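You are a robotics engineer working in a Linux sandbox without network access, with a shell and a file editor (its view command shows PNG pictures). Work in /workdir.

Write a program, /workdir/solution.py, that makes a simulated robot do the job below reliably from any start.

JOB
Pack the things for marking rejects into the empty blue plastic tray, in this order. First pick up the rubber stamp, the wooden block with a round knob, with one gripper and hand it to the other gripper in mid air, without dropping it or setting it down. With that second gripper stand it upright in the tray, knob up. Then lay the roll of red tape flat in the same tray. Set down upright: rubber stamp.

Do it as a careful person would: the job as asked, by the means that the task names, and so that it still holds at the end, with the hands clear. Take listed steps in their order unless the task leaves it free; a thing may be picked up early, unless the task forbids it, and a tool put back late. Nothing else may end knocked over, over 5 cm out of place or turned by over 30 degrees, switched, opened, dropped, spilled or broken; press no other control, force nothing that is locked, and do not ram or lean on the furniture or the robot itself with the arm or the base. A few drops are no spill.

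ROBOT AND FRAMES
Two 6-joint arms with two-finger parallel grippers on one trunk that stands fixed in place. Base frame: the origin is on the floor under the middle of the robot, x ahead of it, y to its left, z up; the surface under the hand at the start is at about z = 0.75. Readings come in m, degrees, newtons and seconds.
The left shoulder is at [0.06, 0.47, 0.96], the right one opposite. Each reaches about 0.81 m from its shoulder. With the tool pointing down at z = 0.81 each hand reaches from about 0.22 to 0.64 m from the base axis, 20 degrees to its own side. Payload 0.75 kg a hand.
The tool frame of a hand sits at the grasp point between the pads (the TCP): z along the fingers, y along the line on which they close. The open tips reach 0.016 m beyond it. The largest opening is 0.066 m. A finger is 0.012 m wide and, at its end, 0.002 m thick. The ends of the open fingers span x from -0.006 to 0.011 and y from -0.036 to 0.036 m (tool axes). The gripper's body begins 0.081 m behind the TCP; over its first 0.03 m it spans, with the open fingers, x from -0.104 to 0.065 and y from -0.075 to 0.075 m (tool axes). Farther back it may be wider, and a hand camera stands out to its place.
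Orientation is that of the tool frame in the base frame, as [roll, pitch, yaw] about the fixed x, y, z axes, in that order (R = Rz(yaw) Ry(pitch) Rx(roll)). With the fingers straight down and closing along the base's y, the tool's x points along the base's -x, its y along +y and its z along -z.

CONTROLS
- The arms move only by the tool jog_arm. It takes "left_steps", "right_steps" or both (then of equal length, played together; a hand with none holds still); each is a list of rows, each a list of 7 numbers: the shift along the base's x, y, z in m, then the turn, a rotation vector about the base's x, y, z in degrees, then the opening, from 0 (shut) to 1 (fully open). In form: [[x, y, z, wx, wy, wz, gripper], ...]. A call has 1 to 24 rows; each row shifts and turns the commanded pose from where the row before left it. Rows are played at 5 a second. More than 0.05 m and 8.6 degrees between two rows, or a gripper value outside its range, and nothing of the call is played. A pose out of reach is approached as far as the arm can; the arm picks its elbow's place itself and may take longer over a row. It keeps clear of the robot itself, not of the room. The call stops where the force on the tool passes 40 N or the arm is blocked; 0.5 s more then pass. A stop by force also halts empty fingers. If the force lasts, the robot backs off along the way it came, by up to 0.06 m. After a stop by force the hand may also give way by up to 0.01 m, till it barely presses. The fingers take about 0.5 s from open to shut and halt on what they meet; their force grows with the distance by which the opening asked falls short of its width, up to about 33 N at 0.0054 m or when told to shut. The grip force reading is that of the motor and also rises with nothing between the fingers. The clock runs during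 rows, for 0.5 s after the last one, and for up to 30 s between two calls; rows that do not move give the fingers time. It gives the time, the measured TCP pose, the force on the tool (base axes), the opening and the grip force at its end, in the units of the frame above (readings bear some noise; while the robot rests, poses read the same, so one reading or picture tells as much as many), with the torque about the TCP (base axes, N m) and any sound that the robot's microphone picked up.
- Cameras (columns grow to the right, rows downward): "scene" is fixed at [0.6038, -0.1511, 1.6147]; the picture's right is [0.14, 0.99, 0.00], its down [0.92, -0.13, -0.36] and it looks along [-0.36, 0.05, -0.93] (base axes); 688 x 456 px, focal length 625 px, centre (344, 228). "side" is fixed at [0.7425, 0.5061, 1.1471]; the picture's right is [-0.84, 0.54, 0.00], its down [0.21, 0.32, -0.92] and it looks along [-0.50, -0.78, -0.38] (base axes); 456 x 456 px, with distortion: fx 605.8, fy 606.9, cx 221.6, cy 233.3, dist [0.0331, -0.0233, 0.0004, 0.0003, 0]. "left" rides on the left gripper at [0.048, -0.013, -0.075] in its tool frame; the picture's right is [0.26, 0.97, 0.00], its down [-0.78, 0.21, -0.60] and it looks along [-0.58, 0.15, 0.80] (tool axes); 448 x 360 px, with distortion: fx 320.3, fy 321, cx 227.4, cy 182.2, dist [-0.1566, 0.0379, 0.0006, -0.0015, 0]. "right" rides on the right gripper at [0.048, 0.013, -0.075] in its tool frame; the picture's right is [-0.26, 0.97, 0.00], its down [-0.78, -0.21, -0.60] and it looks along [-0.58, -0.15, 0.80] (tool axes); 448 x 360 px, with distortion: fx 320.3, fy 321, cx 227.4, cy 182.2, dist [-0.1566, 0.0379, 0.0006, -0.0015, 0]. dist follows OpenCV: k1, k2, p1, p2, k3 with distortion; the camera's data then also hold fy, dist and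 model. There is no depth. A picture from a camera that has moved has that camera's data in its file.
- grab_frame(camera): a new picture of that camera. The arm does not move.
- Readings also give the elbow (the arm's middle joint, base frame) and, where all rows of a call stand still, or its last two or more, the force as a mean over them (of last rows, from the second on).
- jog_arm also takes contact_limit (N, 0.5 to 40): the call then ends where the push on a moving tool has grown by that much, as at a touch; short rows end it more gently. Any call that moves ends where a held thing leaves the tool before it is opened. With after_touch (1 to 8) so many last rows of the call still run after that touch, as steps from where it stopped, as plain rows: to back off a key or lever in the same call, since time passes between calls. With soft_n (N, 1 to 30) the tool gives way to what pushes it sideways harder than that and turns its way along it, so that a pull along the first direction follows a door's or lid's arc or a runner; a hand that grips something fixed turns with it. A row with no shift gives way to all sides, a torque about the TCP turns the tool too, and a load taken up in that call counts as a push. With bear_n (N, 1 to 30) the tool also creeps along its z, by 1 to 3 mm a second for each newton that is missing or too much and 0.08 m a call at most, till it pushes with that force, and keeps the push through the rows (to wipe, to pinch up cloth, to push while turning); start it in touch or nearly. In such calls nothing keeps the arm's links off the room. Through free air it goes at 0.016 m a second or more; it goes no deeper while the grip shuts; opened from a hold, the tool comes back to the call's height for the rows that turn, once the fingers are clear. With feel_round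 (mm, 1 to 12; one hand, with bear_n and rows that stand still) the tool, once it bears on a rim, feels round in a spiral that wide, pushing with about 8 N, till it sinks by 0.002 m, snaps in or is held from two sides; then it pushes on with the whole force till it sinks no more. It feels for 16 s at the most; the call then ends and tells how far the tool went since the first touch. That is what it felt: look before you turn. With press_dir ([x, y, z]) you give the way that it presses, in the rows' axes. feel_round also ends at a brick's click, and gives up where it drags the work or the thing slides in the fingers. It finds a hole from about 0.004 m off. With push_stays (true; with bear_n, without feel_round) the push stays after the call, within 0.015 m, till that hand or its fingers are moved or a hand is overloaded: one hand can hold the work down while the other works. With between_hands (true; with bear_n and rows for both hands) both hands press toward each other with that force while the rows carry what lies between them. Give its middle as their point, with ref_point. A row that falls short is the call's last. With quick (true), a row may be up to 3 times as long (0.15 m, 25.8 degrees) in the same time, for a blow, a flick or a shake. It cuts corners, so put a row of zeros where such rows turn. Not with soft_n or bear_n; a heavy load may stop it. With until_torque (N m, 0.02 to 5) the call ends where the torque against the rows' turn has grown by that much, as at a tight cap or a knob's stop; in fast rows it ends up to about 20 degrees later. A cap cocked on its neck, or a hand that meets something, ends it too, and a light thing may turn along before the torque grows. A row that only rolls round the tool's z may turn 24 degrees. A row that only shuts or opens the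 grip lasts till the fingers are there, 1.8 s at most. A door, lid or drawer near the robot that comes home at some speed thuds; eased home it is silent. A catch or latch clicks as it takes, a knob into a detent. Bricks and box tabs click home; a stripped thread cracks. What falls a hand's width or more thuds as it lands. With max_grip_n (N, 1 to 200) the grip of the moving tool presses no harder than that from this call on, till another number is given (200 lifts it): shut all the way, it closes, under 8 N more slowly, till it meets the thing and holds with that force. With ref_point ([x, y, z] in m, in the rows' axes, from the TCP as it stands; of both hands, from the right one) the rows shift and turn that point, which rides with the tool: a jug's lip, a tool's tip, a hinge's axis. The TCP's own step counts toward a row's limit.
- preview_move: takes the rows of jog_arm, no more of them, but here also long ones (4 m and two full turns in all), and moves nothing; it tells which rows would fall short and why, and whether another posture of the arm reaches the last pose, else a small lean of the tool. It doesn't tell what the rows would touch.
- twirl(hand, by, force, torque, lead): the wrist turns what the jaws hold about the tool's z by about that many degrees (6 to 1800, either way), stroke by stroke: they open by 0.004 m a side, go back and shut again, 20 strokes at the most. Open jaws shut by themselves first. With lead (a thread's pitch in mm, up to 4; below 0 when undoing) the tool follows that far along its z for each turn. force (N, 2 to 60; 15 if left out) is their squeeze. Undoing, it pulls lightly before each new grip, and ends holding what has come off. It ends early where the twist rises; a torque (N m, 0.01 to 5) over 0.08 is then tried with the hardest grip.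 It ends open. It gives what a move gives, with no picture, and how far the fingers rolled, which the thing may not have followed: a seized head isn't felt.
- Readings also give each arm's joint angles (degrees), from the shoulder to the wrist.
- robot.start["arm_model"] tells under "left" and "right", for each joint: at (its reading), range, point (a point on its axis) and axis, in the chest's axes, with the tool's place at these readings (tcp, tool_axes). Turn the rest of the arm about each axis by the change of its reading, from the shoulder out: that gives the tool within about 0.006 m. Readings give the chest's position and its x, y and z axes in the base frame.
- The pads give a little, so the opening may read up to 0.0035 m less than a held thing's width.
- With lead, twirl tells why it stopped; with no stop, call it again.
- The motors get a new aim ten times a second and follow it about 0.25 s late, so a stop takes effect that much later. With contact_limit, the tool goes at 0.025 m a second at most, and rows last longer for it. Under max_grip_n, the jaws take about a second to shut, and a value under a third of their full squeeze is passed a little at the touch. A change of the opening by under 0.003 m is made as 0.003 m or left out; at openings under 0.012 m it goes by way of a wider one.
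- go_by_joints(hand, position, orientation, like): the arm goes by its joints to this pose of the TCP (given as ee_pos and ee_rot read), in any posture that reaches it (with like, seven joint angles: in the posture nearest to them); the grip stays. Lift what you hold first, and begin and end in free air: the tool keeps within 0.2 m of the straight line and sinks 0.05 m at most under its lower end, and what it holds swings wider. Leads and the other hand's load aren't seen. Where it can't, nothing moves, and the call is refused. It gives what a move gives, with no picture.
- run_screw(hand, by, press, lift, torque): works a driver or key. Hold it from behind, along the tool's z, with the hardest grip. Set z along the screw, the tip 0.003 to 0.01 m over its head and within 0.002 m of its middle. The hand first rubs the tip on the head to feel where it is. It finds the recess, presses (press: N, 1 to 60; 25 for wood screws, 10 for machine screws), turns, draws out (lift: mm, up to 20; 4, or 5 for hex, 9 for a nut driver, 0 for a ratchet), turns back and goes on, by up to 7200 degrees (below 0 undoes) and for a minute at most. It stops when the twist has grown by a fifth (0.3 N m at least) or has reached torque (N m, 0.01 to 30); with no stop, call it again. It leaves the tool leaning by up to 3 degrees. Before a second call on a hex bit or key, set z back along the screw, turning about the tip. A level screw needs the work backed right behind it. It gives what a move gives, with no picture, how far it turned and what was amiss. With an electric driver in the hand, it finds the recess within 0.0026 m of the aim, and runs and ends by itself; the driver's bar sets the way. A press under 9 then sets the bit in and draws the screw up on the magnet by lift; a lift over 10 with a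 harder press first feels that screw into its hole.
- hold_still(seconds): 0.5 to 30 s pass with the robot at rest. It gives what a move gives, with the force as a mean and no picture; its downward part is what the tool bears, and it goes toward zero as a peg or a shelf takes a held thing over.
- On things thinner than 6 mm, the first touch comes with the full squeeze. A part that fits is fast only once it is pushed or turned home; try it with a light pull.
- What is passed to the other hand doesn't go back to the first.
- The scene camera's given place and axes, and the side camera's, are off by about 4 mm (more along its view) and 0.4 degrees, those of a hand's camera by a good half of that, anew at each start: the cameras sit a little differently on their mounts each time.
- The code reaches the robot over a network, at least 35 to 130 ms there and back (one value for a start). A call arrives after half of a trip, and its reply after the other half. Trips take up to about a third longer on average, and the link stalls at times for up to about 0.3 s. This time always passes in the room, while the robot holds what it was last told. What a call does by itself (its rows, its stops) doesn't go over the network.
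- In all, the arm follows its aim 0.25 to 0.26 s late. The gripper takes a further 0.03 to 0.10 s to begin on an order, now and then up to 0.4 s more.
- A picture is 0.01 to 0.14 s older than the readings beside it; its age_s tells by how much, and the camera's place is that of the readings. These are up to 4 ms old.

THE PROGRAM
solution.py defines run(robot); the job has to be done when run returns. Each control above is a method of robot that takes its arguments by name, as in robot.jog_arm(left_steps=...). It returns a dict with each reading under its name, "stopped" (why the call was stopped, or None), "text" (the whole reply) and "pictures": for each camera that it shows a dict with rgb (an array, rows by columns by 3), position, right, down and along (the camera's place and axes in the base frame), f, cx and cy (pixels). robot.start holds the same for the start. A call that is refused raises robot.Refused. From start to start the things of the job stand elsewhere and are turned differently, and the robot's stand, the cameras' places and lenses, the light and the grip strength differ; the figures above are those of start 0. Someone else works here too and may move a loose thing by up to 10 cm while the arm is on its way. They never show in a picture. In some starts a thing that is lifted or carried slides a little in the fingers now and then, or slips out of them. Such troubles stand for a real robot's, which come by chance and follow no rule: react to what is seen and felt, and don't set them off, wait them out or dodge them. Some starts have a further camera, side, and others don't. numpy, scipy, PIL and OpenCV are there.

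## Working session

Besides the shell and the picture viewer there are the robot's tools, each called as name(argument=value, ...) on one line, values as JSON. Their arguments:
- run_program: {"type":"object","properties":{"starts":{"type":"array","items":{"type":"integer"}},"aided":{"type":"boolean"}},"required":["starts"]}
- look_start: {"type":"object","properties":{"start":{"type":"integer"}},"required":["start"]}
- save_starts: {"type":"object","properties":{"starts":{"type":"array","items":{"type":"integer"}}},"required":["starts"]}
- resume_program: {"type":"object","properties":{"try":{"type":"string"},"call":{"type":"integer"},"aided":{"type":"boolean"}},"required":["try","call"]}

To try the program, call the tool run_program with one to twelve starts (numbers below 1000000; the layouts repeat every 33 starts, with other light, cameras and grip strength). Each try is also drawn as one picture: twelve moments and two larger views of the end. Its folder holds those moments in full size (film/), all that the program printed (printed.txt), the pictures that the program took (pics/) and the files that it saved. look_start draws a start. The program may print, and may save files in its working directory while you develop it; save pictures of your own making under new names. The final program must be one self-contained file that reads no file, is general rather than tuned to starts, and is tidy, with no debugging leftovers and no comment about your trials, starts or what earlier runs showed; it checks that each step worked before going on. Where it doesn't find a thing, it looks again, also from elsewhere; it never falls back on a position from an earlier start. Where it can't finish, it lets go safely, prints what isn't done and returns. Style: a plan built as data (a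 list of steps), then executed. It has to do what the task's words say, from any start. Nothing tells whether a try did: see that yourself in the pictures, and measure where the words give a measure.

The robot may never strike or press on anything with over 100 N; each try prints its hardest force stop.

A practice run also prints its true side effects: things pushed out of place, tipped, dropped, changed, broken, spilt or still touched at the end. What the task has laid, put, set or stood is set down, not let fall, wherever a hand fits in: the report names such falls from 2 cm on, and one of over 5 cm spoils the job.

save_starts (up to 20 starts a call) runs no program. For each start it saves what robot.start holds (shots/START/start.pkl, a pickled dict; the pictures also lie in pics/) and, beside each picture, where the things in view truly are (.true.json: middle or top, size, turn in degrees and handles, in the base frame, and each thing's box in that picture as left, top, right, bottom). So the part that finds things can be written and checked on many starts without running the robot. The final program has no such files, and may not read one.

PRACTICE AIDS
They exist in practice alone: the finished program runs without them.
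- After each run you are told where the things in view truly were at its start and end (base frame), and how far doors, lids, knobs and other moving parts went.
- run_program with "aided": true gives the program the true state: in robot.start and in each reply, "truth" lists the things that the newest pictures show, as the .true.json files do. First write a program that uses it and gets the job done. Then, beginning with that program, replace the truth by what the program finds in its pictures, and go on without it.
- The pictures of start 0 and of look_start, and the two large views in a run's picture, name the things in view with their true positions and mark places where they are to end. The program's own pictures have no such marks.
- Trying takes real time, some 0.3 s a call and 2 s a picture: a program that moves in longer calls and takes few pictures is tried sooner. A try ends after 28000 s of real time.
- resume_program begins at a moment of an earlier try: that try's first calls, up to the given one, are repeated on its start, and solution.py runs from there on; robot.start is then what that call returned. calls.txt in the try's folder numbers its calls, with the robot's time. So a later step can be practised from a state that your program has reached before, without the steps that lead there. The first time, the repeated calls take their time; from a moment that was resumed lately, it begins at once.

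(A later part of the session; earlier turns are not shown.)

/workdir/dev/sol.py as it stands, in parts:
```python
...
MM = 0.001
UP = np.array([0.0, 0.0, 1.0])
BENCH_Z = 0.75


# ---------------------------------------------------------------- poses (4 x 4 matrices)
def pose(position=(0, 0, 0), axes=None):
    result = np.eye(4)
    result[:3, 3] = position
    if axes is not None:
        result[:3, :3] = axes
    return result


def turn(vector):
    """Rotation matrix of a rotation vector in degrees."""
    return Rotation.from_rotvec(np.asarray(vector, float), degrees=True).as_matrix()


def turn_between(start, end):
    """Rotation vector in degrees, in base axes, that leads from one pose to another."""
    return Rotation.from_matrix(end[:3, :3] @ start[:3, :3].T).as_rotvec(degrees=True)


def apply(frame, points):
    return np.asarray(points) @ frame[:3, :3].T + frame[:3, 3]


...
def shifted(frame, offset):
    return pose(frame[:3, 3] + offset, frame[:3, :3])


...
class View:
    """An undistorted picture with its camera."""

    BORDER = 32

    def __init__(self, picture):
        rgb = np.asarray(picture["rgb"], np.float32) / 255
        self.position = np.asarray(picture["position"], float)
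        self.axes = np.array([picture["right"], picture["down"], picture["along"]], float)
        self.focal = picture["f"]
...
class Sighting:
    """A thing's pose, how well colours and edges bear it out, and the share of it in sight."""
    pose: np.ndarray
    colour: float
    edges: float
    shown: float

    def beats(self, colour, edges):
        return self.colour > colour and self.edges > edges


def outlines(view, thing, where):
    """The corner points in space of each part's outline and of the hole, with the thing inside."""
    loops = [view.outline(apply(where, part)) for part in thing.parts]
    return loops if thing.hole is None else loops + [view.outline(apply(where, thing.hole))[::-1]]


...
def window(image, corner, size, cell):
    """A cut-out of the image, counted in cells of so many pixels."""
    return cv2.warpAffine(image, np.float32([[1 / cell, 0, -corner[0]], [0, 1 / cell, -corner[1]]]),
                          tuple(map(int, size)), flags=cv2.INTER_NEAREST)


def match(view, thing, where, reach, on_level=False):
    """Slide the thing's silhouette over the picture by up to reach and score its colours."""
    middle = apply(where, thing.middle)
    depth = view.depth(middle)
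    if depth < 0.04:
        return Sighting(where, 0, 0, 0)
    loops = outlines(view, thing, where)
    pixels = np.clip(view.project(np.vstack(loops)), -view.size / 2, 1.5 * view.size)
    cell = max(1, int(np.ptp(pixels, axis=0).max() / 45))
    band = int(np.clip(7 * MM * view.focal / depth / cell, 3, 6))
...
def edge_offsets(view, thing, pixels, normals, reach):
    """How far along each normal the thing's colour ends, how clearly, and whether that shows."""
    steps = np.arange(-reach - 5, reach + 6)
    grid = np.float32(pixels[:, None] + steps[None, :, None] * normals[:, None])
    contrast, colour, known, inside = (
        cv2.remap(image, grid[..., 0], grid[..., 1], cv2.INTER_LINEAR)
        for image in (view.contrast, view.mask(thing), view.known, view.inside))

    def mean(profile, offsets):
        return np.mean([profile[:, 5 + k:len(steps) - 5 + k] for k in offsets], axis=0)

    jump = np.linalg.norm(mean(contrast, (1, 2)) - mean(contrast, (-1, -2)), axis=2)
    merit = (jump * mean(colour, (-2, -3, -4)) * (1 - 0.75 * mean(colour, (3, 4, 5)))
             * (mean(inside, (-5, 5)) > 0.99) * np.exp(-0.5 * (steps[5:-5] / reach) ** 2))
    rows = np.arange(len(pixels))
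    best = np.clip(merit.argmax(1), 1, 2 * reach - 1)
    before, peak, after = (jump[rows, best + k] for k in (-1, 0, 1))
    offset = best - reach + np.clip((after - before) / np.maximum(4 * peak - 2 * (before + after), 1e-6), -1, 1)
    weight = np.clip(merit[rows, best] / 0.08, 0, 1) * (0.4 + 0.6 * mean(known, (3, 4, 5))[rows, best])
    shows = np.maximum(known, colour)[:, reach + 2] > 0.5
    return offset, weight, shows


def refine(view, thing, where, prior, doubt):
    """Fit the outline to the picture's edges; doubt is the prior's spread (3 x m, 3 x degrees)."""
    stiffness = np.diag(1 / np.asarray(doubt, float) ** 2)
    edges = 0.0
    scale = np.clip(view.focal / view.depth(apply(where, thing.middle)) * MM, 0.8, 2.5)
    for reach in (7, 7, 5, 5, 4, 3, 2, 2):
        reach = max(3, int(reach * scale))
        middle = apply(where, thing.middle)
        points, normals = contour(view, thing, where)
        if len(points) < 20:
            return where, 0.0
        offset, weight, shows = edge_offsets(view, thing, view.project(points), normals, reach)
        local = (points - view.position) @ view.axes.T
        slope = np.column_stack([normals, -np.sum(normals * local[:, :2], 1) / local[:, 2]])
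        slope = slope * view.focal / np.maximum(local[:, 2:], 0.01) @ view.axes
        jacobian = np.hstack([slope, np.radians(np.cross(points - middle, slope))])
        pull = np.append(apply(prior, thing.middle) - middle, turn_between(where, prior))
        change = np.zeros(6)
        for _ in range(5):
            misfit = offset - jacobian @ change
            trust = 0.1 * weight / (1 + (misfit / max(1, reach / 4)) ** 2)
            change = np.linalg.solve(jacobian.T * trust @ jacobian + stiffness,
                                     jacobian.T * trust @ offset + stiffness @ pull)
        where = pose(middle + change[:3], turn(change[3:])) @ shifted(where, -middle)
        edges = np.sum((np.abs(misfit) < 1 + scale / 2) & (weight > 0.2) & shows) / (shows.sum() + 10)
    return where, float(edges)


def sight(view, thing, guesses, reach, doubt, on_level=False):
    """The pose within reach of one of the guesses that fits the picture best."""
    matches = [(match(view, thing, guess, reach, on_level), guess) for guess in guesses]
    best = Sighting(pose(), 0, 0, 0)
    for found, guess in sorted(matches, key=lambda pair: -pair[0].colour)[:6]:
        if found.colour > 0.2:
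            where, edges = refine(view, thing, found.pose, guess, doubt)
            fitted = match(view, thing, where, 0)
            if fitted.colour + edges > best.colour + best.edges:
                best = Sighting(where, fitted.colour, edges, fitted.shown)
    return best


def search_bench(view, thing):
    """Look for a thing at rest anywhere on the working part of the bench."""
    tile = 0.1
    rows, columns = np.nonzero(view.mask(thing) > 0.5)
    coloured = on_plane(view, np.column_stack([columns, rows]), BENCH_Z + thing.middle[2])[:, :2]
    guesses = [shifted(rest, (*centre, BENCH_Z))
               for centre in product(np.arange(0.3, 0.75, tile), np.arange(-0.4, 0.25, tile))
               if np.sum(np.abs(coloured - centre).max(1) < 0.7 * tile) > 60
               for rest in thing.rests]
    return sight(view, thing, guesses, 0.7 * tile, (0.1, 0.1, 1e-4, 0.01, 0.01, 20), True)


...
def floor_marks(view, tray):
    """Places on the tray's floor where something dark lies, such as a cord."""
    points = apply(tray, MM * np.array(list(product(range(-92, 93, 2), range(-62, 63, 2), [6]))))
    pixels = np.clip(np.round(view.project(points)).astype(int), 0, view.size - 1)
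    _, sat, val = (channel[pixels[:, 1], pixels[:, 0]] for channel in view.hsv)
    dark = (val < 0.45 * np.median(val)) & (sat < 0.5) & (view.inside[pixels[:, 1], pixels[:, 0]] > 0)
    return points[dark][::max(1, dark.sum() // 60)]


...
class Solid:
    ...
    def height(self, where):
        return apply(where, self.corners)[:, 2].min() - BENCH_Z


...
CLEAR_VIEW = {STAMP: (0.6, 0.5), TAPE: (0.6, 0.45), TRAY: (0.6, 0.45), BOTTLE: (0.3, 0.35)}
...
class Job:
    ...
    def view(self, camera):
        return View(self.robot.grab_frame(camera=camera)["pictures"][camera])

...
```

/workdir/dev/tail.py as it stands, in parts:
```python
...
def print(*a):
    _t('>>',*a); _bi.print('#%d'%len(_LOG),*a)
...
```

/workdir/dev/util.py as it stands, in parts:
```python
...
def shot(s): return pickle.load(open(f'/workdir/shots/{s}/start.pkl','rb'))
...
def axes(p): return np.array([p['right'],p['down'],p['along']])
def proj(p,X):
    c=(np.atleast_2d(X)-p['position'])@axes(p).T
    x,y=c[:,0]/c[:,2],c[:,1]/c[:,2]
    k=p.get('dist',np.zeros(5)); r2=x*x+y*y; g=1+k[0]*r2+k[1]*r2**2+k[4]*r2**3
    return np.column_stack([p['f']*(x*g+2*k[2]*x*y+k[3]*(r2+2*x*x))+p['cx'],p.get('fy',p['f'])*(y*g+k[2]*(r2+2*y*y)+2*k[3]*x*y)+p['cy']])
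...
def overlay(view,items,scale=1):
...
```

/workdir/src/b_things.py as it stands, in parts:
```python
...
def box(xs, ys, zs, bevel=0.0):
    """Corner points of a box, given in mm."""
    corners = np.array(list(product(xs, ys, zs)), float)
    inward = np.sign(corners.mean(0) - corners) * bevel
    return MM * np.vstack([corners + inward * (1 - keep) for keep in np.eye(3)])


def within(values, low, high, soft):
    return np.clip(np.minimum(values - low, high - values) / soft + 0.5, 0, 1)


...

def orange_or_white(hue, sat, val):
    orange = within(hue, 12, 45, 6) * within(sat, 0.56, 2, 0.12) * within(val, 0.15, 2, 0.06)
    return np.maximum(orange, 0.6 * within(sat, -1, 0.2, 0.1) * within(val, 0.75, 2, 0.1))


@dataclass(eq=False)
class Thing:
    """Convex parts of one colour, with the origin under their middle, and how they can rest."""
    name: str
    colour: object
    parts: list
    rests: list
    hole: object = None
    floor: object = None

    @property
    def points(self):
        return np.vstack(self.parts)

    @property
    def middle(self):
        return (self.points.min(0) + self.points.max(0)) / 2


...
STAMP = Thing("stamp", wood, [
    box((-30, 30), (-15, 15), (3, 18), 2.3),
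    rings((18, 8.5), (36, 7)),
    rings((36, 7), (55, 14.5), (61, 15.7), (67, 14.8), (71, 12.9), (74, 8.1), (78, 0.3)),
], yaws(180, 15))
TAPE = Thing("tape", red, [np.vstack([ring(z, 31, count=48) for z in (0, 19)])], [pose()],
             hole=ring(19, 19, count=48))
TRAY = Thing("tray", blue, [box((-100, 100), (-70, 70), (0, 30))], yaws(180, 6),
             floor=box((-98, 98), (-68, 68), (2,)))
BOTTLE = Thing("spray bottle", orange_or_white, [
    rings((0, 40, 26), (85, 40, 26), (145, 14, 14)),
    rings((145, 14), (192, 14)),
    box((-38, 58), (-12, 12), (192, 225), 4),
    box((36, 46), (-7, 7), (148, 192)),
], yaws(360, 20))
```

View /workdir/dev/a.png

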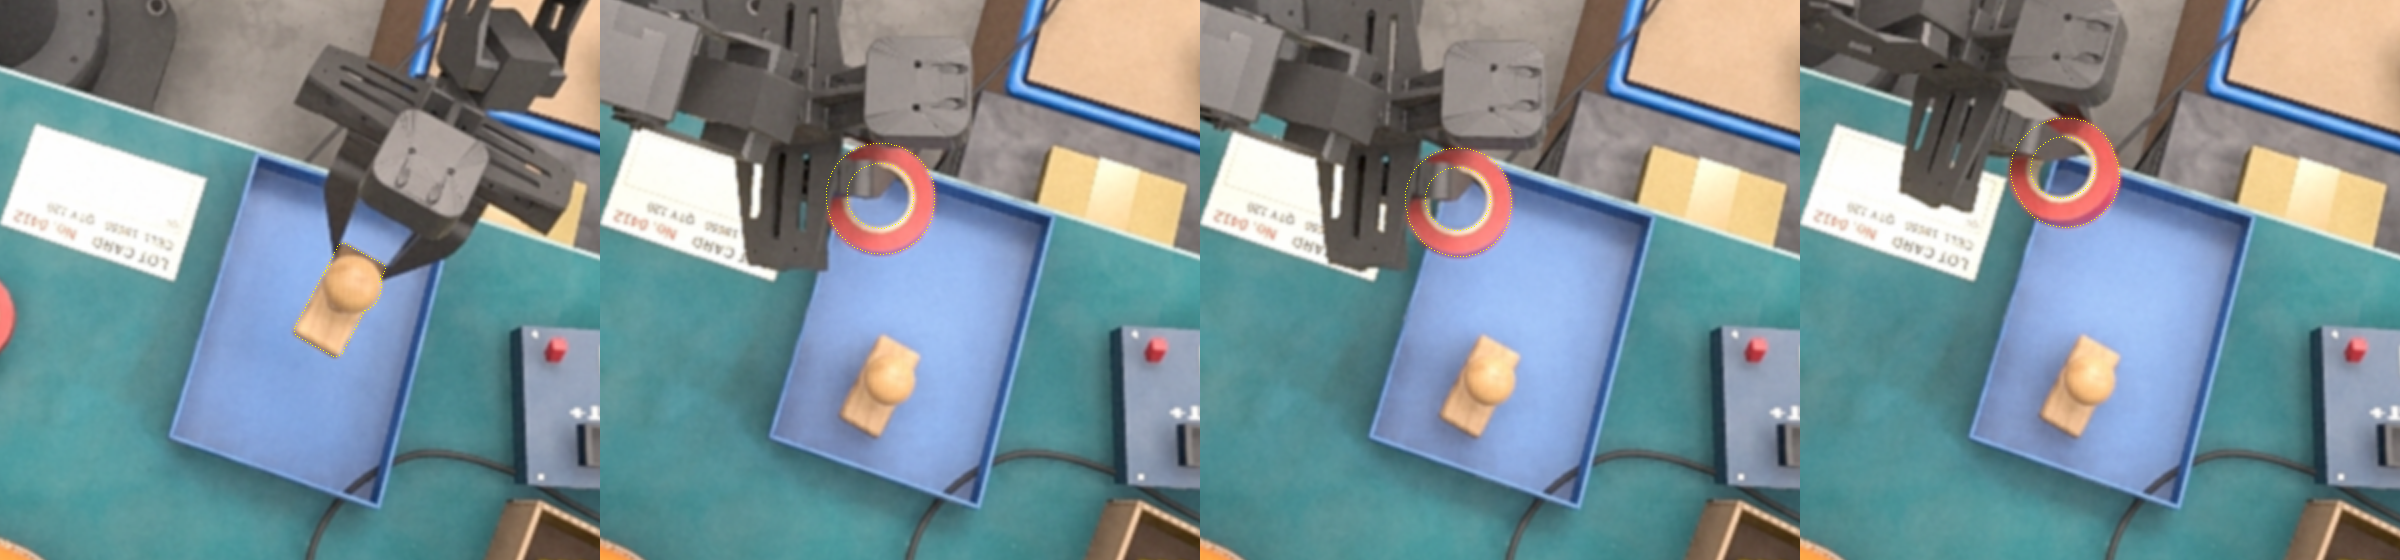

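```bash
cd /workdir; cp src/c_vision.py /tmp/c_vision_creases.py; cat > src/c_vision.py <<'E'
# ---------------------------------------------------------------- vision

class View:
    """An undistorted picture with its camera."""

    BORDER = 32

    def __init__(self, picture):
        rgb = np.asarray(picture["rgb"], np.float32) / 255
        self.position = np.asarray(picture["position"], float)
        self.axes = np.array([picture["right"], picture["down"], picture["along"]], float)
        self.focal = picture["f"]
        self.centre = np.array([picture["cx"], picture["cy"]]) + self.BORDER
        self.size = np.array(rgb.shape[1::-1]) + 2 * self.BORDER
        lens = np.array([[self.focal, 0, picture["cx"]],
                         [0, picture.get("fy", self.focal), picture["cy"]], [0, 0, 1]])
        pinhole = np.array([[self.focal, 0, self.centre[0]],
                            [0, self.focal, self.centre[1]], [0, 0, 1]])
        maps = cv2.initUndistortRectifyMap(lens, np.asarray(picture.get("dist", np.zeros(5)), float),
                                           None, pinhole, tuple(map(int, self.size)), cv2.CV_32FC1)
        inside = cv2.remap(np.ones(rgb.shape[:2], np.float32), *maps, cv2.INTER_LINEAR) > 0.99
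        self.rgb = cv2.GaussianBlur(
            cv2.remap(rgb, *maps, cv2.INTER_LINEAR, borderMode=cv2.BORDER_REPLICATE), (0, 0), 0.8)
        hue, sat, val = cv2.split(cv2.cvtColor(self.rgb, cv2.COLOR_RGB2HSV))
        self.hsv = ((hue + 60) % 360 - 60, sat, val)
        self.inside = inside.astype(np.float32)
        self.known = np.float32(self.inside * (1 - robot_grey(*self.hsv)))
        self.contrast = self.rgb @ np.float32([[1, 0.5, 0.12], [-1, 0.5, 0.12], [0, -1, 0.12]])
        self.masks = {}

    def mask(self, colour):
        if colour not in self.masks:
            self.masks[colour] = np.float32(colour(*self.hsv) * self.inside)
        return self.masks[colour]

    def depth(self, points):
        return (points - self.position) @ self.axes[2]

    def project(self, points):
        local = (points - self.position) @ self.axes.T
        return self.focal * local[..., :2] / np.maximum(local[..., 2:], 0.01) + self.centre

    def ray(self, pixel):
        return np.append((pixel - self.centre) / self.focal, 1) @ self.axes

    def sample(self, image, pixels):
        columns, rows = np.clip(np.round(pixels).astype(int), 0, self.size - 1).T
        return image[rows, columns]

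    def on_level(self, image, z):
        """Where the rays through the image's set pixels meet this height."""
        rows, columns = np.nonzero(image)
        slopes = (np.column_stack([columns, rows]) - self.centre) / self.focal
        rays = slopes @ self.axes[:2] + self.axes[2]
        return self.position + rays * ((z - self.position[2]) / np.minimum(rays[:, 2:], -0.05))

    def outline(self, points):
        """Those corners of a convex part that make up its outline in the picture."""
        return points[cv2.convexHull(np.float32(self.project(points)), returnPoints=False)[:, 0]]


@dataclass
class Sighting:
    """A thing's pose, how well colours and edges bear it out, and the share of it in sight."""
    pose: np.ndarray
    colour: float = 0.0
    edges: float = 0.0
    shown: float = 0.0

    def beats(self, colour, edges):
        return self.colour > colour and self.edges > edges


def outlines(view, thing, where):
    """The corner points in space of each part's outline and of the hole, with the thing inside."""
    loops = [view.outline(apply(where, part)) for part in thing.parts]
    return loops if thing.hole is None else loops + [view.outline(apply(where, thing.hole))[::-1]]


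def silhouette(view, thing, loops, corner, size, cell=1):
    image = np.zeros(size[::-1], np.uint8)
    for index, loop in enumerate(loops):
        polygon = np.round((view.project(loop) / cell - corner) * 16).astype(np.int32)
        cv2.fillConvexPoly(image, polygon, int(index < len(thing.parts)), shift=4)
    return image


def window(image, corner, size, cell):
    """A cut-out of the image, counted in cells of so many pixels."""
    return cv2.warpAffine(image, np.float32([[1 / cell, 0, -corner[0]], [0, 1 / cell, -corner[1]]]),
                          tuple(map(int, size)), flags=cv2.INTER_NEAREST)


def match(view, thing, where, reach, on_level=False):
    """Slide the thing's silhouette over the picture by up to reach and score its colours."""
    middle = apply(where, thing.middle)
    depth = view.depth(middle)
    if depth < 0.04:
        return Sighting(where)
    loops = outlines(view, thing, where)
    pixels = np.clip(view.project(np.vstack(loops)), -view.size / 2, 1.5 * view.size)
    cell = max(1, int(np.ptp(pixels, axis=0).max() / 45))
    band = int(np.clip(7 * MM * view.focal / depth / cell, 3, 6))
    slide = int(reach * view.focal / depth / cell)
    corner = np.floor(pixels.min(0) / cell).astype(int) - band
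    size = np.ceil(pixels.max(0) / cell).astype(int) + band - corner
    colour = window(view.mask(thing.colour), corner - slide, size + 2 * slide, cell)
    body = silhouette(view, thing, loops, corner, size, cell)
    around = cv2.dilate(body, cv2.getStructuringElement(cv2.MORPH_ELLIPSE, (2 * band + 1,) * 2)) - body
    if colour.sum() <= 0.1 * body.sum() or not around.any():
        return Sighting(where)
    known = np.maximum(window(view.known, corner - slide, size + 2 * slide, cell), colour)

    def share(image, region):
        return cv2.matchTemplate(image, np.float32(region / region.sum()), cv2.TM_CCORR)

    shown = share(known, body)
    score = (1.1 * share(colour, body) / (shown + 0.1)
             - 0.8 * share(colour, around) / (share(known, around) + 0.1))
    row, column = np.unravel_index(np.argmax(score), score.shape)
    ray = view.ray(view.project(middle) + cell * np.array([column - slide, row - slide]))
    if on_level:
        depth = (middle[2] - view.position[2]) / min(ray[2], -0.05)
    return Sighting(shifted(where, view.position + depth * ray - middle),
                    colour=float(score[row, column]), shown=float(shown[row, column]))


def contour(view, thing, where):
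    """Points in space along the silhouette's border, and their outward normals in the picture."""
    loops = outlines(view, thing, where)
    spacing = np.clip(view.focal * 1.2 * MM / view.depth(apply(where, thing.middle)), 1.5, 4)
    points, normals = [], []
    for loop in loops:
        sides = np.roll(loop, -1, 0) - loop
        steps = view.project(loop + sides) - view.project(loop)
        lengths = np.linalg.norm(steps, axis=1) + 1e-9
        ends = np.cumsum(lengths)
        along = np.arange(spacing / 2, ends[-1], max(spacing, ends[-1] / 600))
        side = np.searchsorted(ends, along)
        points.append(loop[side] + sides[side] * (1 - (ends[side] - along) / lengths[side])[:, None])
        normals.append(steps[side, ::-1] * (1, -1) / lengths[side, None])
    points, normals = np.vstack(points), np.vstack(normals)
    body = silhouette(view, thing, loops, np.zeros(2), view.size)
    free = view.sample(body, view.project(points) + 2 * normals) == 0
    return points[free], normals[free]


def edge_offsets(view, thing, pixels, normals, reach):
    """How far along each normal the thing's colour ends, how clearly, and whether that shows."""
    steps = np.arange(-reach - 5, reach + 6)
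    grid = np.float32(pixels[:, None] + steps[None, :, None] * normals[:, None])
    contrast, colour, known, inside = (
        cv2.remap(image, grid[..., 0], grid[..., 1], cv2.INTER_LINEAR)
        for image in (view.contrast, view.mask(thing.colour), view.known, view.inside))

    def mean(profile, offsets):
        return np.mean([profile[:, 5 + k:len(steps) - 5 + k] for k in offsets], axis=0)

    jump = np.linalg.norm(mean(contrast, (1, 2)) - mean(contrast, (-1, -2)), axis=2)
    merit = (jump * mean(colour, (-2, -3, -4)) * (1 - 0.75 * mean(colour, (3, 4, 5)))
             * (mean(inside, (-5, 5)) > 0.99) * np.exp(-0.5 * (steps[5:-5] / reach) ** 2))
    rows = np.arange(len(pixels))
    best = np.clip(merit.argmax(1), 1, 2 * reach - 1)
    before, peak, after = (jump[rows, best + k] for k in (-1, 0, 1))
    fraction = np.clip((after - before) / np.maximum(4 * peak - 2 * (before + after), 1e-6), -1, 1)
    weight = np.clip(merit[rows, best] / 0.08, 0, 1) * (0.4 + 0.6 * mean(known, (3, 4, 5))[rows, best])
    shows = np.maximum(known, colour)[:, reach + 2] > 0.5
    return best - reach + fraction, weight, shows


def refine(view, thing, where, prior, doubt):
    """Fit the outline to the picture's edges; doubt is the prior's spread (3 x m, 3 x degrees)."""
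    stiffness = np.diag(1 / np.asarray(doubt, float) ** 2)
    edges = 0.0
    scale = np.clip(view.focal / view.depth(apply(where, thing.middle)) * MM, 0.8, 2.5)
    for reach in (7, 7, 5, 5, 4, 3, 2, 2):
        reach = max(3, int(reach * scale))
        middle = apply(where, thing.middle)
        points, normals = contour(view, thing, where)
        if len(points) < 20:
            return where, 0.0
        offset, weight, shows = edge_offsets(view, thing, view.project(points), normals, reach)
        local = (points - view.position) @ view.axes.T
        slope = np.column_stack([normals, -np.sum(normals * local[:, :2], 1) / local[:, 2]])
        slope = slope * view.focal / np.maximum(local[:, 2:], 0.01) @ view.axes
        jacobian = np.hstack([slope, np.radians(np.cross(points - middle, slope))])
        pull = np.append(apply(prior, thing.middle) - middle, turn_between(where, prior))
        change = np.zeros(6)
        for _ in range(5):
            misfit = offset - jacobian @ change
            trust = 0.1 * weight / (1 + (misfit / max(1, reach / 4)) ** 2)
            change = np.linalg.solve(jacobian.T * trust @ jacobian + stiffness,
                                     jacobian.T * trust @ offset + stiffness @ pull)
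        where = pose(middle + change[:3], turn(change[3:])) @ shifted(where, -middle)
        edges = np.sum((np.abs(misfit) < 1 + scale / 2) & (weight > 0.2) & shows) / (shows.sum() + 10)
    return where, float(edges)


def sight(view, thing, guesses, reach, doubt, on_level=False):
    """The pose within reach of one of the guesses that fits the picture best."""
    matches = [(match(view, thing, guess, reach, on_level), guess) for guess in guesses]
    best = Sighting(pose())
    for found, guess in sorted(matches, key=lambda pair: -pair[0].colour)[:6]:
        if found.colour > 0.2:
            where, edges = refine(view, thing, found.pose, guess, doubt)
            fitted = match(view, thing, where, 0)
            if fitted.colour + edges > best.colour + best.edges:
                best = Sighting(where, fitted.colour, edges, fitted.shown)
    return best


def search_bench(view, thing):
    """Look for a thing at rest anywhere on the working part of the bench."""
    tile = 0.1
    coloured = view.on_level(view.mask(thing.colour) > 0.5, BENCH_Z + thing.middle[2])[:, :2]
    guesses = [shifted(rest, (*centre, BENCH_Z))
               for centre in product(np.arange(0.3, 0.75, tile), np.arange(-0.4, 0.25, tile))
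               if np.sum(np.abs(coloured - centre).max(1) < 0.7 * tile) > 60
               for rest in thing.rests]
    return sight(view, thing, guesses, 0.7 * tile, (0.1, 0.1, 1e-4, 0.01, 0.01, 20), True)


class Bench:
    """The bench's top as a picture shows it: its outline, its free places and its clutter."""

    def __init__(self, view, places):
        mat = np.uint8(view.mask(teal) > 0.5)
        self.outline = cv2.convexHull(np.float32(view.on_level(erode(mat, 7), BENCH_Z)[:, :2]))
        bare = mat | np.uint8(view.mask(white) > 0.5)
        for thing, where in places.items():
            loops = outlines(view, thing, where)[:len(thing.parts)]
            bare |= 1 - erode(1 - silhouette(view, thing, loops, np.zeros(2), view.size), 13)
        cluttered = erode(np.uint8(view.inside) & (1 - bare), 5)
        grid = np.array([(x, y, BENCH_Z) for x in np.arange(0.2, 0.75, 0.012)
                         for y in np.arange(-0.45, 0.25, 0.012) if self.inland((x, y)) > 0])
        self.clutter = grid[view.sample(cluttered, view.project(grid + CLUTTER_HEIGHT / 2 * UP)) > 0]
        self.clutter += CLUTTER_HEIGHT * UP
        self.free = grid[view.sample(erode(bare, 5), view.project(grid)) > 0]

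    def inland(self, point):
        """How far a point lies within the outline."""
        return cv2.pointPolygonTest(self.outline, (float(point[0]), float(point[1])), True)


def erode(image, width):
    return cv2.erode(image, np.ones((width, width), np.uint8))


def floor_marks(view, tray):
    """Places on the tray's floor where something dark lies, such as a cord."""
    points = apply(tray, MM * np.array(list(product(range(-92, 93, 2), range(-62, 63, 2), [6]))))
    inside, _, sat, val = (view.sample(image, view.project(points)) for image in (view.inside, *view.hsv))
    dark = (val < 0.45 * np.median(val)) & (sat < 0.5) & (inside > 0)
    return points[dark][::max(1, dark.sum() // 60)]


E
python - <<'E'
p='src/b_things.py'; s=open(p).read()
s=s.replace("    floor: object = None\n","").replace(''',
             floor=box((-98, 98), (-68, 68), (2,)))''',')')
a=s.index('def orange_or_white'); b=s.index('@dataclass')
s=s[:a]+'''def teal(hue, sat, _):
    return within(hue, 160, 196, 1) * within(sat, 0.35, 2, 0.01)


def white(_, sat, val):
    return within(sat, -1, 0.2, 0.1) * within(val, 0.75, 2, 0.1)


def robot_grey(_, sat, val):
    return np.maximum(within(sat, -1, 0.2, 0.08) * within(val, -1, 0.62, 0.1), within(val, -1, 0.11, 0.04))


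def orange_or_white(hue, sat, val):
    orange = within(hue, 12, 45, 6) * within(sat, 0.56, 2, 0.12) * within(val, 0.15, 2, 0.06)
    return np.maximum(orange, 0.6 * white(hue, sat, val))


'''+s[b:]
open(p,'w').write(s)
p='src/a_geometry.py'; s=open(p).read()
s=s.replace("BENCH_Z = 0.75\n","BENCH_Z = 0.75\nCLUTTER_HEIGHT = 33 * MM\n")
open(p,'w').write(s)
E
cd dev; ./build.sh lib; cat > t_bench.py <<'E'
from util import *
from sol import *
import sys,time
out=[]
for s in eval(sys.argv[1]):
    v=View(shot(s)['pictures']['scene']); pl={}; t=time.time()
    for th in (STAMP,TAPE,TRAY,BOTTLE):
        f=search_bench(v,th)
        if f.beats(*CLEAR_VIEW[th]): pl[th]=f.pose
        else: print(s,'no',th.name,f.colour,f.edges)
    b=Bench(v,pl); im=overlay(v,list(pl.items()))
    for u in v.project(b.clutter-CLUTTER_HEIGHT/2*UP): cv2.circle(im,tuple(map(int,u)),2,(0,0,255),-1)
    for u in v.project(b.free): cv2.circle(im,tuple(map(int,u)),1,(0,255,0),-1)
    out.append(cv2.resize(im[32:-32,32:-32],(620,410)))
grid(out,3,'a.png')
E
python t_bench.py '[0,2,4,6,11,13,17,18,28]'
```

```text
(no output)
```

View /workdir/dev/a.png

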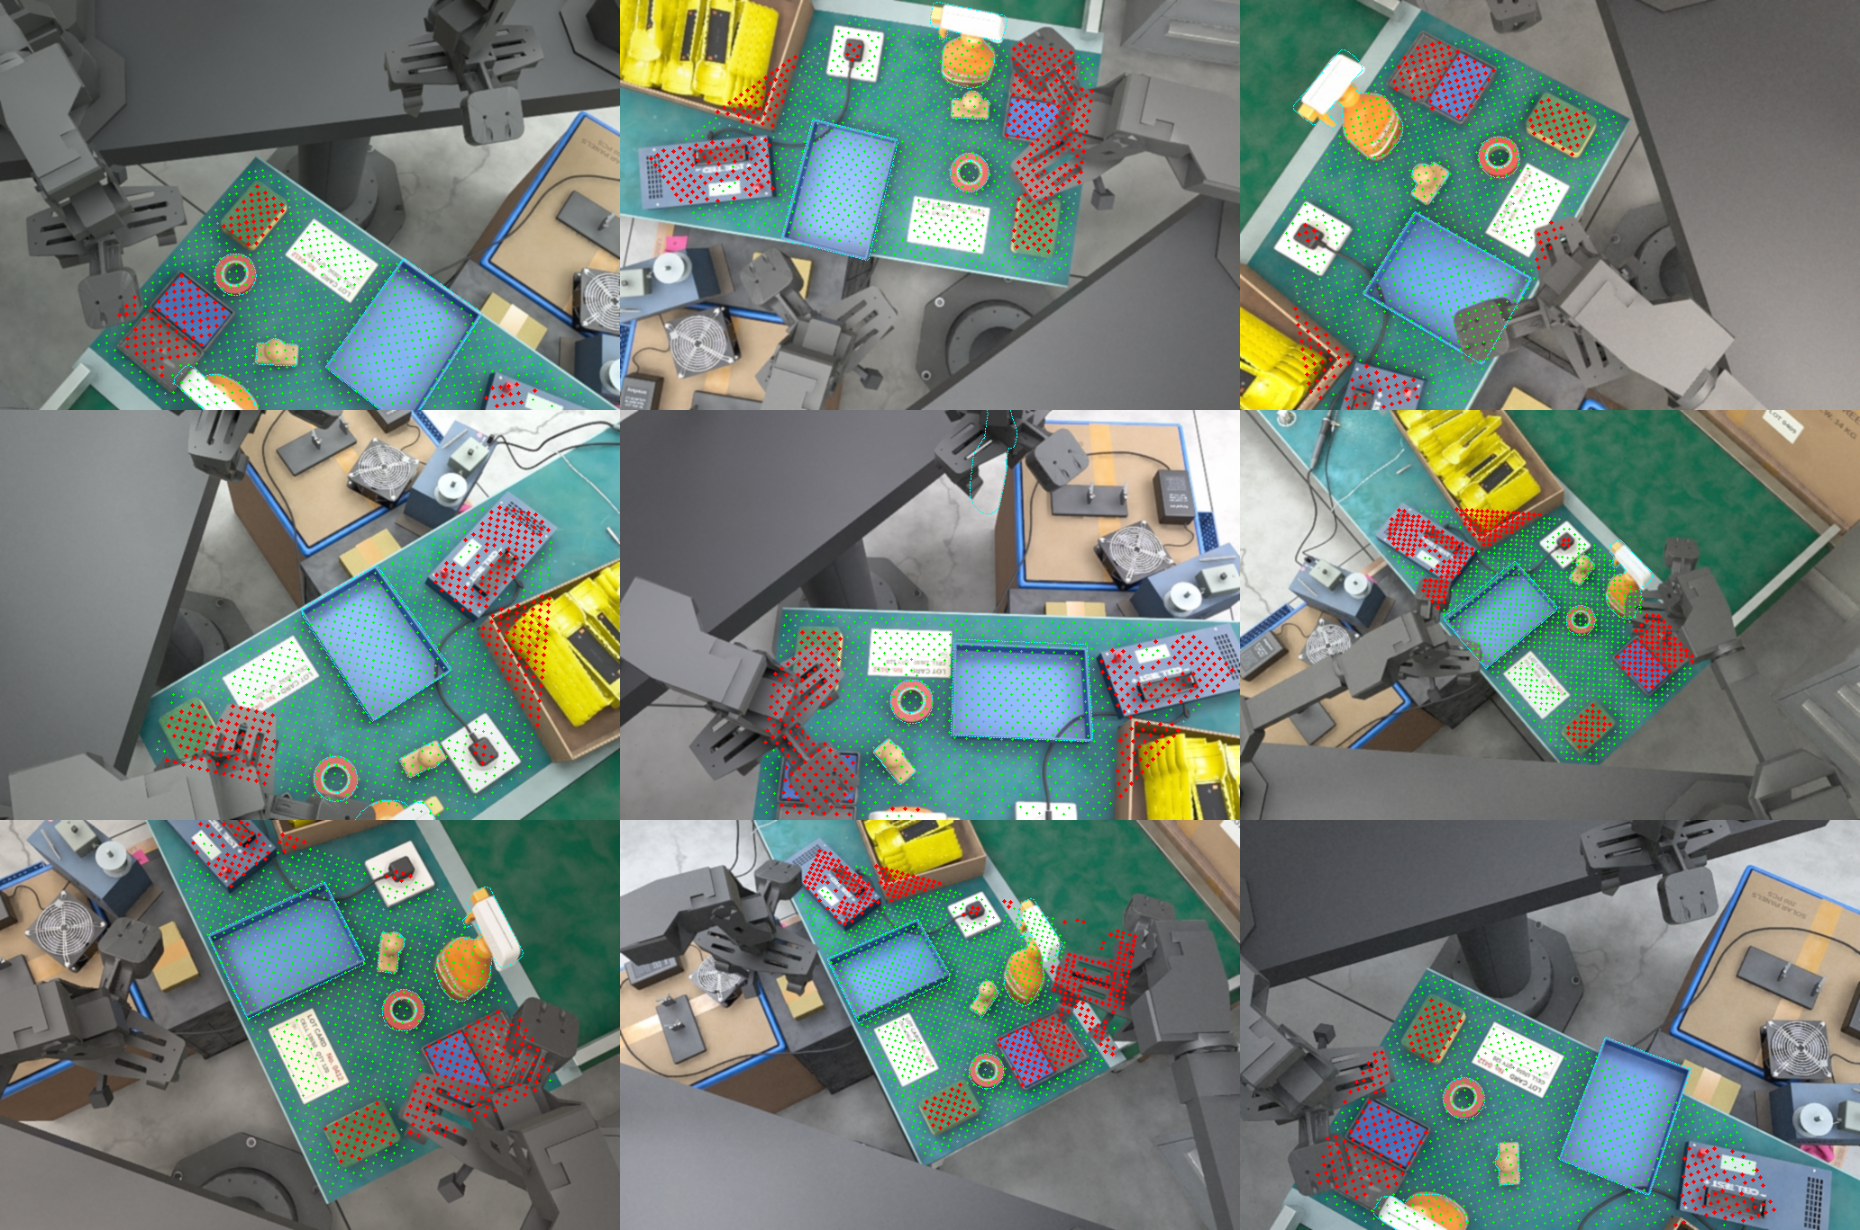

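```bash
cd /workdir; ls; wc -l src/*.py; cat src/a_geometry.py src/b_things.py
```

```text
dev
pics
runs
shots
solution.py
src
src_v1
start0
   88 src/a_geometry.py
  100 src/b_things.py
  256 src/c_vision.py
  124 src/d_body.py
  184 src/e_grasps.py
  104 src/f_hand.py
  249 src/g_job.py
 1105 total
"""Hand a rubber stamp from the right gripper to the left, stand it in the blue tray, add the tape.

Things are found by fitting their shapes to the pictures. The fixed cameras give rough places;
every grasp is then steered by the camera of the hand that makes it, which sees the thing and
the fingers alike and so does not depend on the arm's imprecise pose readings.
"""
from dataclasses import dataclass
from functools import lru_cache
from itertools import product

import cv2
import numpy as np
from scipy.spatial import ConvexHull
from scipy.spatial.transform import Rotation

MM = 0.001
UP = np.array([0.0, 0.0, 1.0])
BENCH_Z = 0.75
CLUTTER_HEIGHT = 33 * MM


# ---------------------------------------------------------------- poses (4 x 4 matrices)

def pose(position=(0, 0, 0), axes=None):
    result = np.eye(4)
    result[:3, 3] = position
    if axes is not None:
        result[:3, :3] = axes
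    return result


def turn(vector):
    """Rotation matrix of a rotation vector in degrees."""
    return Rotation.from_rotvec(np.asarray(vector, float), degrees=True).as_matrix()


def turn_between(start, end):
    """Rotation vector in degrees, in base axes, that leads from one pose to another."""
    return Rotation.from_matrix(end[:3, :3] @ start[:3, :3].T).as_rotvec(degrees=True)


def apply(frame, points):
    return np.asarray(points) @ frame[:3, :3].T + frame[:3, 3]


def inverse(frame):
    return np.linalg.inv(frame)


def shifted(frame, offset):
    return pose(frame[:3, 3] + offset, frame[:3, :3])


def backed(tool, distance):
    """The tool pose drawn back along its fingers."""
    return shifted(tool, -distance * tool[:3, 2])


def between(start, end, share):
    position = start[:3, 3] + share * (end[:3, 3] - start[:3, 3])
    return pose(position, turn(share * turn_between(start, end)) @ start[:3, :3])


def flat(x, y, yaw=0.0, z=BENCH_Z):
    return pose((x, y, z), turn(UP * yaw))


def pointing(position, heading, lean):
    """Tool pose that points toward a heading, leaning out of the vertical, with level pads."""
    return pose(position, turn(UP * heading) @ turn((0, 180 - lean, 0)))


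def heading_of(vector):
    return np.degrees(np.arctan2(vector[1], vector[0]))


def angle_between(a, b):
    return np.degrees(np.arctan2(np.linalg.norm(np.cross(a, b)), np.dot(a, b)))


def gap(a, b):
    return np.linalg.norm(a[:3, 3] - b[:3, 3])


def twist(a, b):
    return np.linalg.norm(turn_between(a, b))


# ---------------------------------------------------------------- shapes and colours

def ring(z, radius, across=None, count=24):
    """Points of a level circle or ellipse, given in mm."""
    angle = np.linspace(0, 2 * np.pi, count, endpoint=False)
    return MM * np.column_stack([radius * np.cos(angle), (across or radius) * np.sin(angle),
                                 np.full(count, z)])


def rings(*profile):
    return np.vstack([ring(*entry) for entry in profile])


def box(xs, ys, zs, bevel=0.0):
    """Corner points of a box, given in mm."""
    corners = np.array(list(product(xs, ys, zs)), float)
    inward = np.sign(corners.mean(0) - corners) * bevel
    return MM * np.vstack([corners + inward * (1 - keep) for keep in np.eye(3)])


def within(values, low, high, soft):
    return np.clip(np.minimum(values - low, high - values) / soft + 0.5, 0, 1)


def wood(hue, sat, val):
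    return within(hue, 21, 48, 6) * within(sat, 0.24, 0.72, 0.08) * within(val, 0.12, 2, 0.06)


def red(hue, sat, val):
    return within(hue, -20, 15, 8) * within(sat, 0.3, 2, 0.1) * within(val, 0.12, 2, 0.06)


def blue(hue, sat, val):
    vivid = np.maximum(within(sat * val, 0.26, 2, 0.08), within(sat, 0.6, 2, 0.1))
    return within(hue, 203, 240, 8) * vivid * within(val, 0.12, 2, 0.06)


def teal(hue, sat, _):
    return within(hue, 160, 196, 1) * within(sat, 0.35, 2, 0.01)


def white(_, sat, val):
    return within(sat, -1, 0.2, 0.1) * within(val, 0.75, 2, 0.1)


def robot_grey(_, sat, val):
    return np.maximum(within(sat, -1, 0.2, 0.08) * within(val, -1, 0.62, 0.1), within(val, -1, 0.11, 0.04))


def orange_or_white(hue, sat, val):
    orange = within(hue, 12, 45, 6) * within(sat, 0.56, 2, 0.12) * within(val, 0.15, 2, 0.06)
    return np.maximum(orange, 0.6 * white(hue, sat, val))


@dataclass(eq=False)
class Thing:
    """Convex parts of one colour, with the origin under their middle, and how they can rest."""
    name: str
    colour: object
    parts: list
    rests: list
    hole: object = None

    @property
    def points(self):
        return np.vstack(self.parts)

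    @property
    def middle(self):
        return (self.points.min(0) + self.points.max(0)) / 2


def displacement(thing, a, b):
    """How far the thing's outline differs between two poses."""
    before, after = apply(a, thing.points), apply(b, thing.points)
    return np.linalg.norm(before[:, None] - after, axis=2).min(1).max()


def yaws(span, step, rest=None):
    rest = pose() if rest is None else rest
    return [flat(0, 0, yaw, 0) @ rest for yaw in range(0, span, step)]


KNOB = MM * np.array([0, 0, 61.0])
STAMP = Thing("stamp", wood, [
    box((-30, 30), (-15, 15), (3, 18), 2.3),
    rings((18, 8.5), (36, 7)),
    rings((36, 7), (55, 14.5), (61, 15.7), (67, 14.8), (71, 12.9), (74, 8.1), (78, 0.3)),
], yaws(180, 15))
TAPE = Thing("tape", red, [np.vstack([ring(z, 31, count=48) for z in (0, 19)])], [pose()],
             hole=ring(19, 19, count=48))
TRAY = Thing("tray", blue, [box((-100, 100), (-70, 70), (0, 30))], yaws(180, 6))
BOTTLE = Thing("spray bottle", orange_or_white, [
    rings((0, 40, 26), (85, 40, 26), (145, 14, 14)),
    rings((145, 14), (192, 14)),
    box((-38, 58), (-12, 12), (192, 225), 4),
    box((36, 46), (-7, 7), (148, 192)),
], yaws(360, 20))
```

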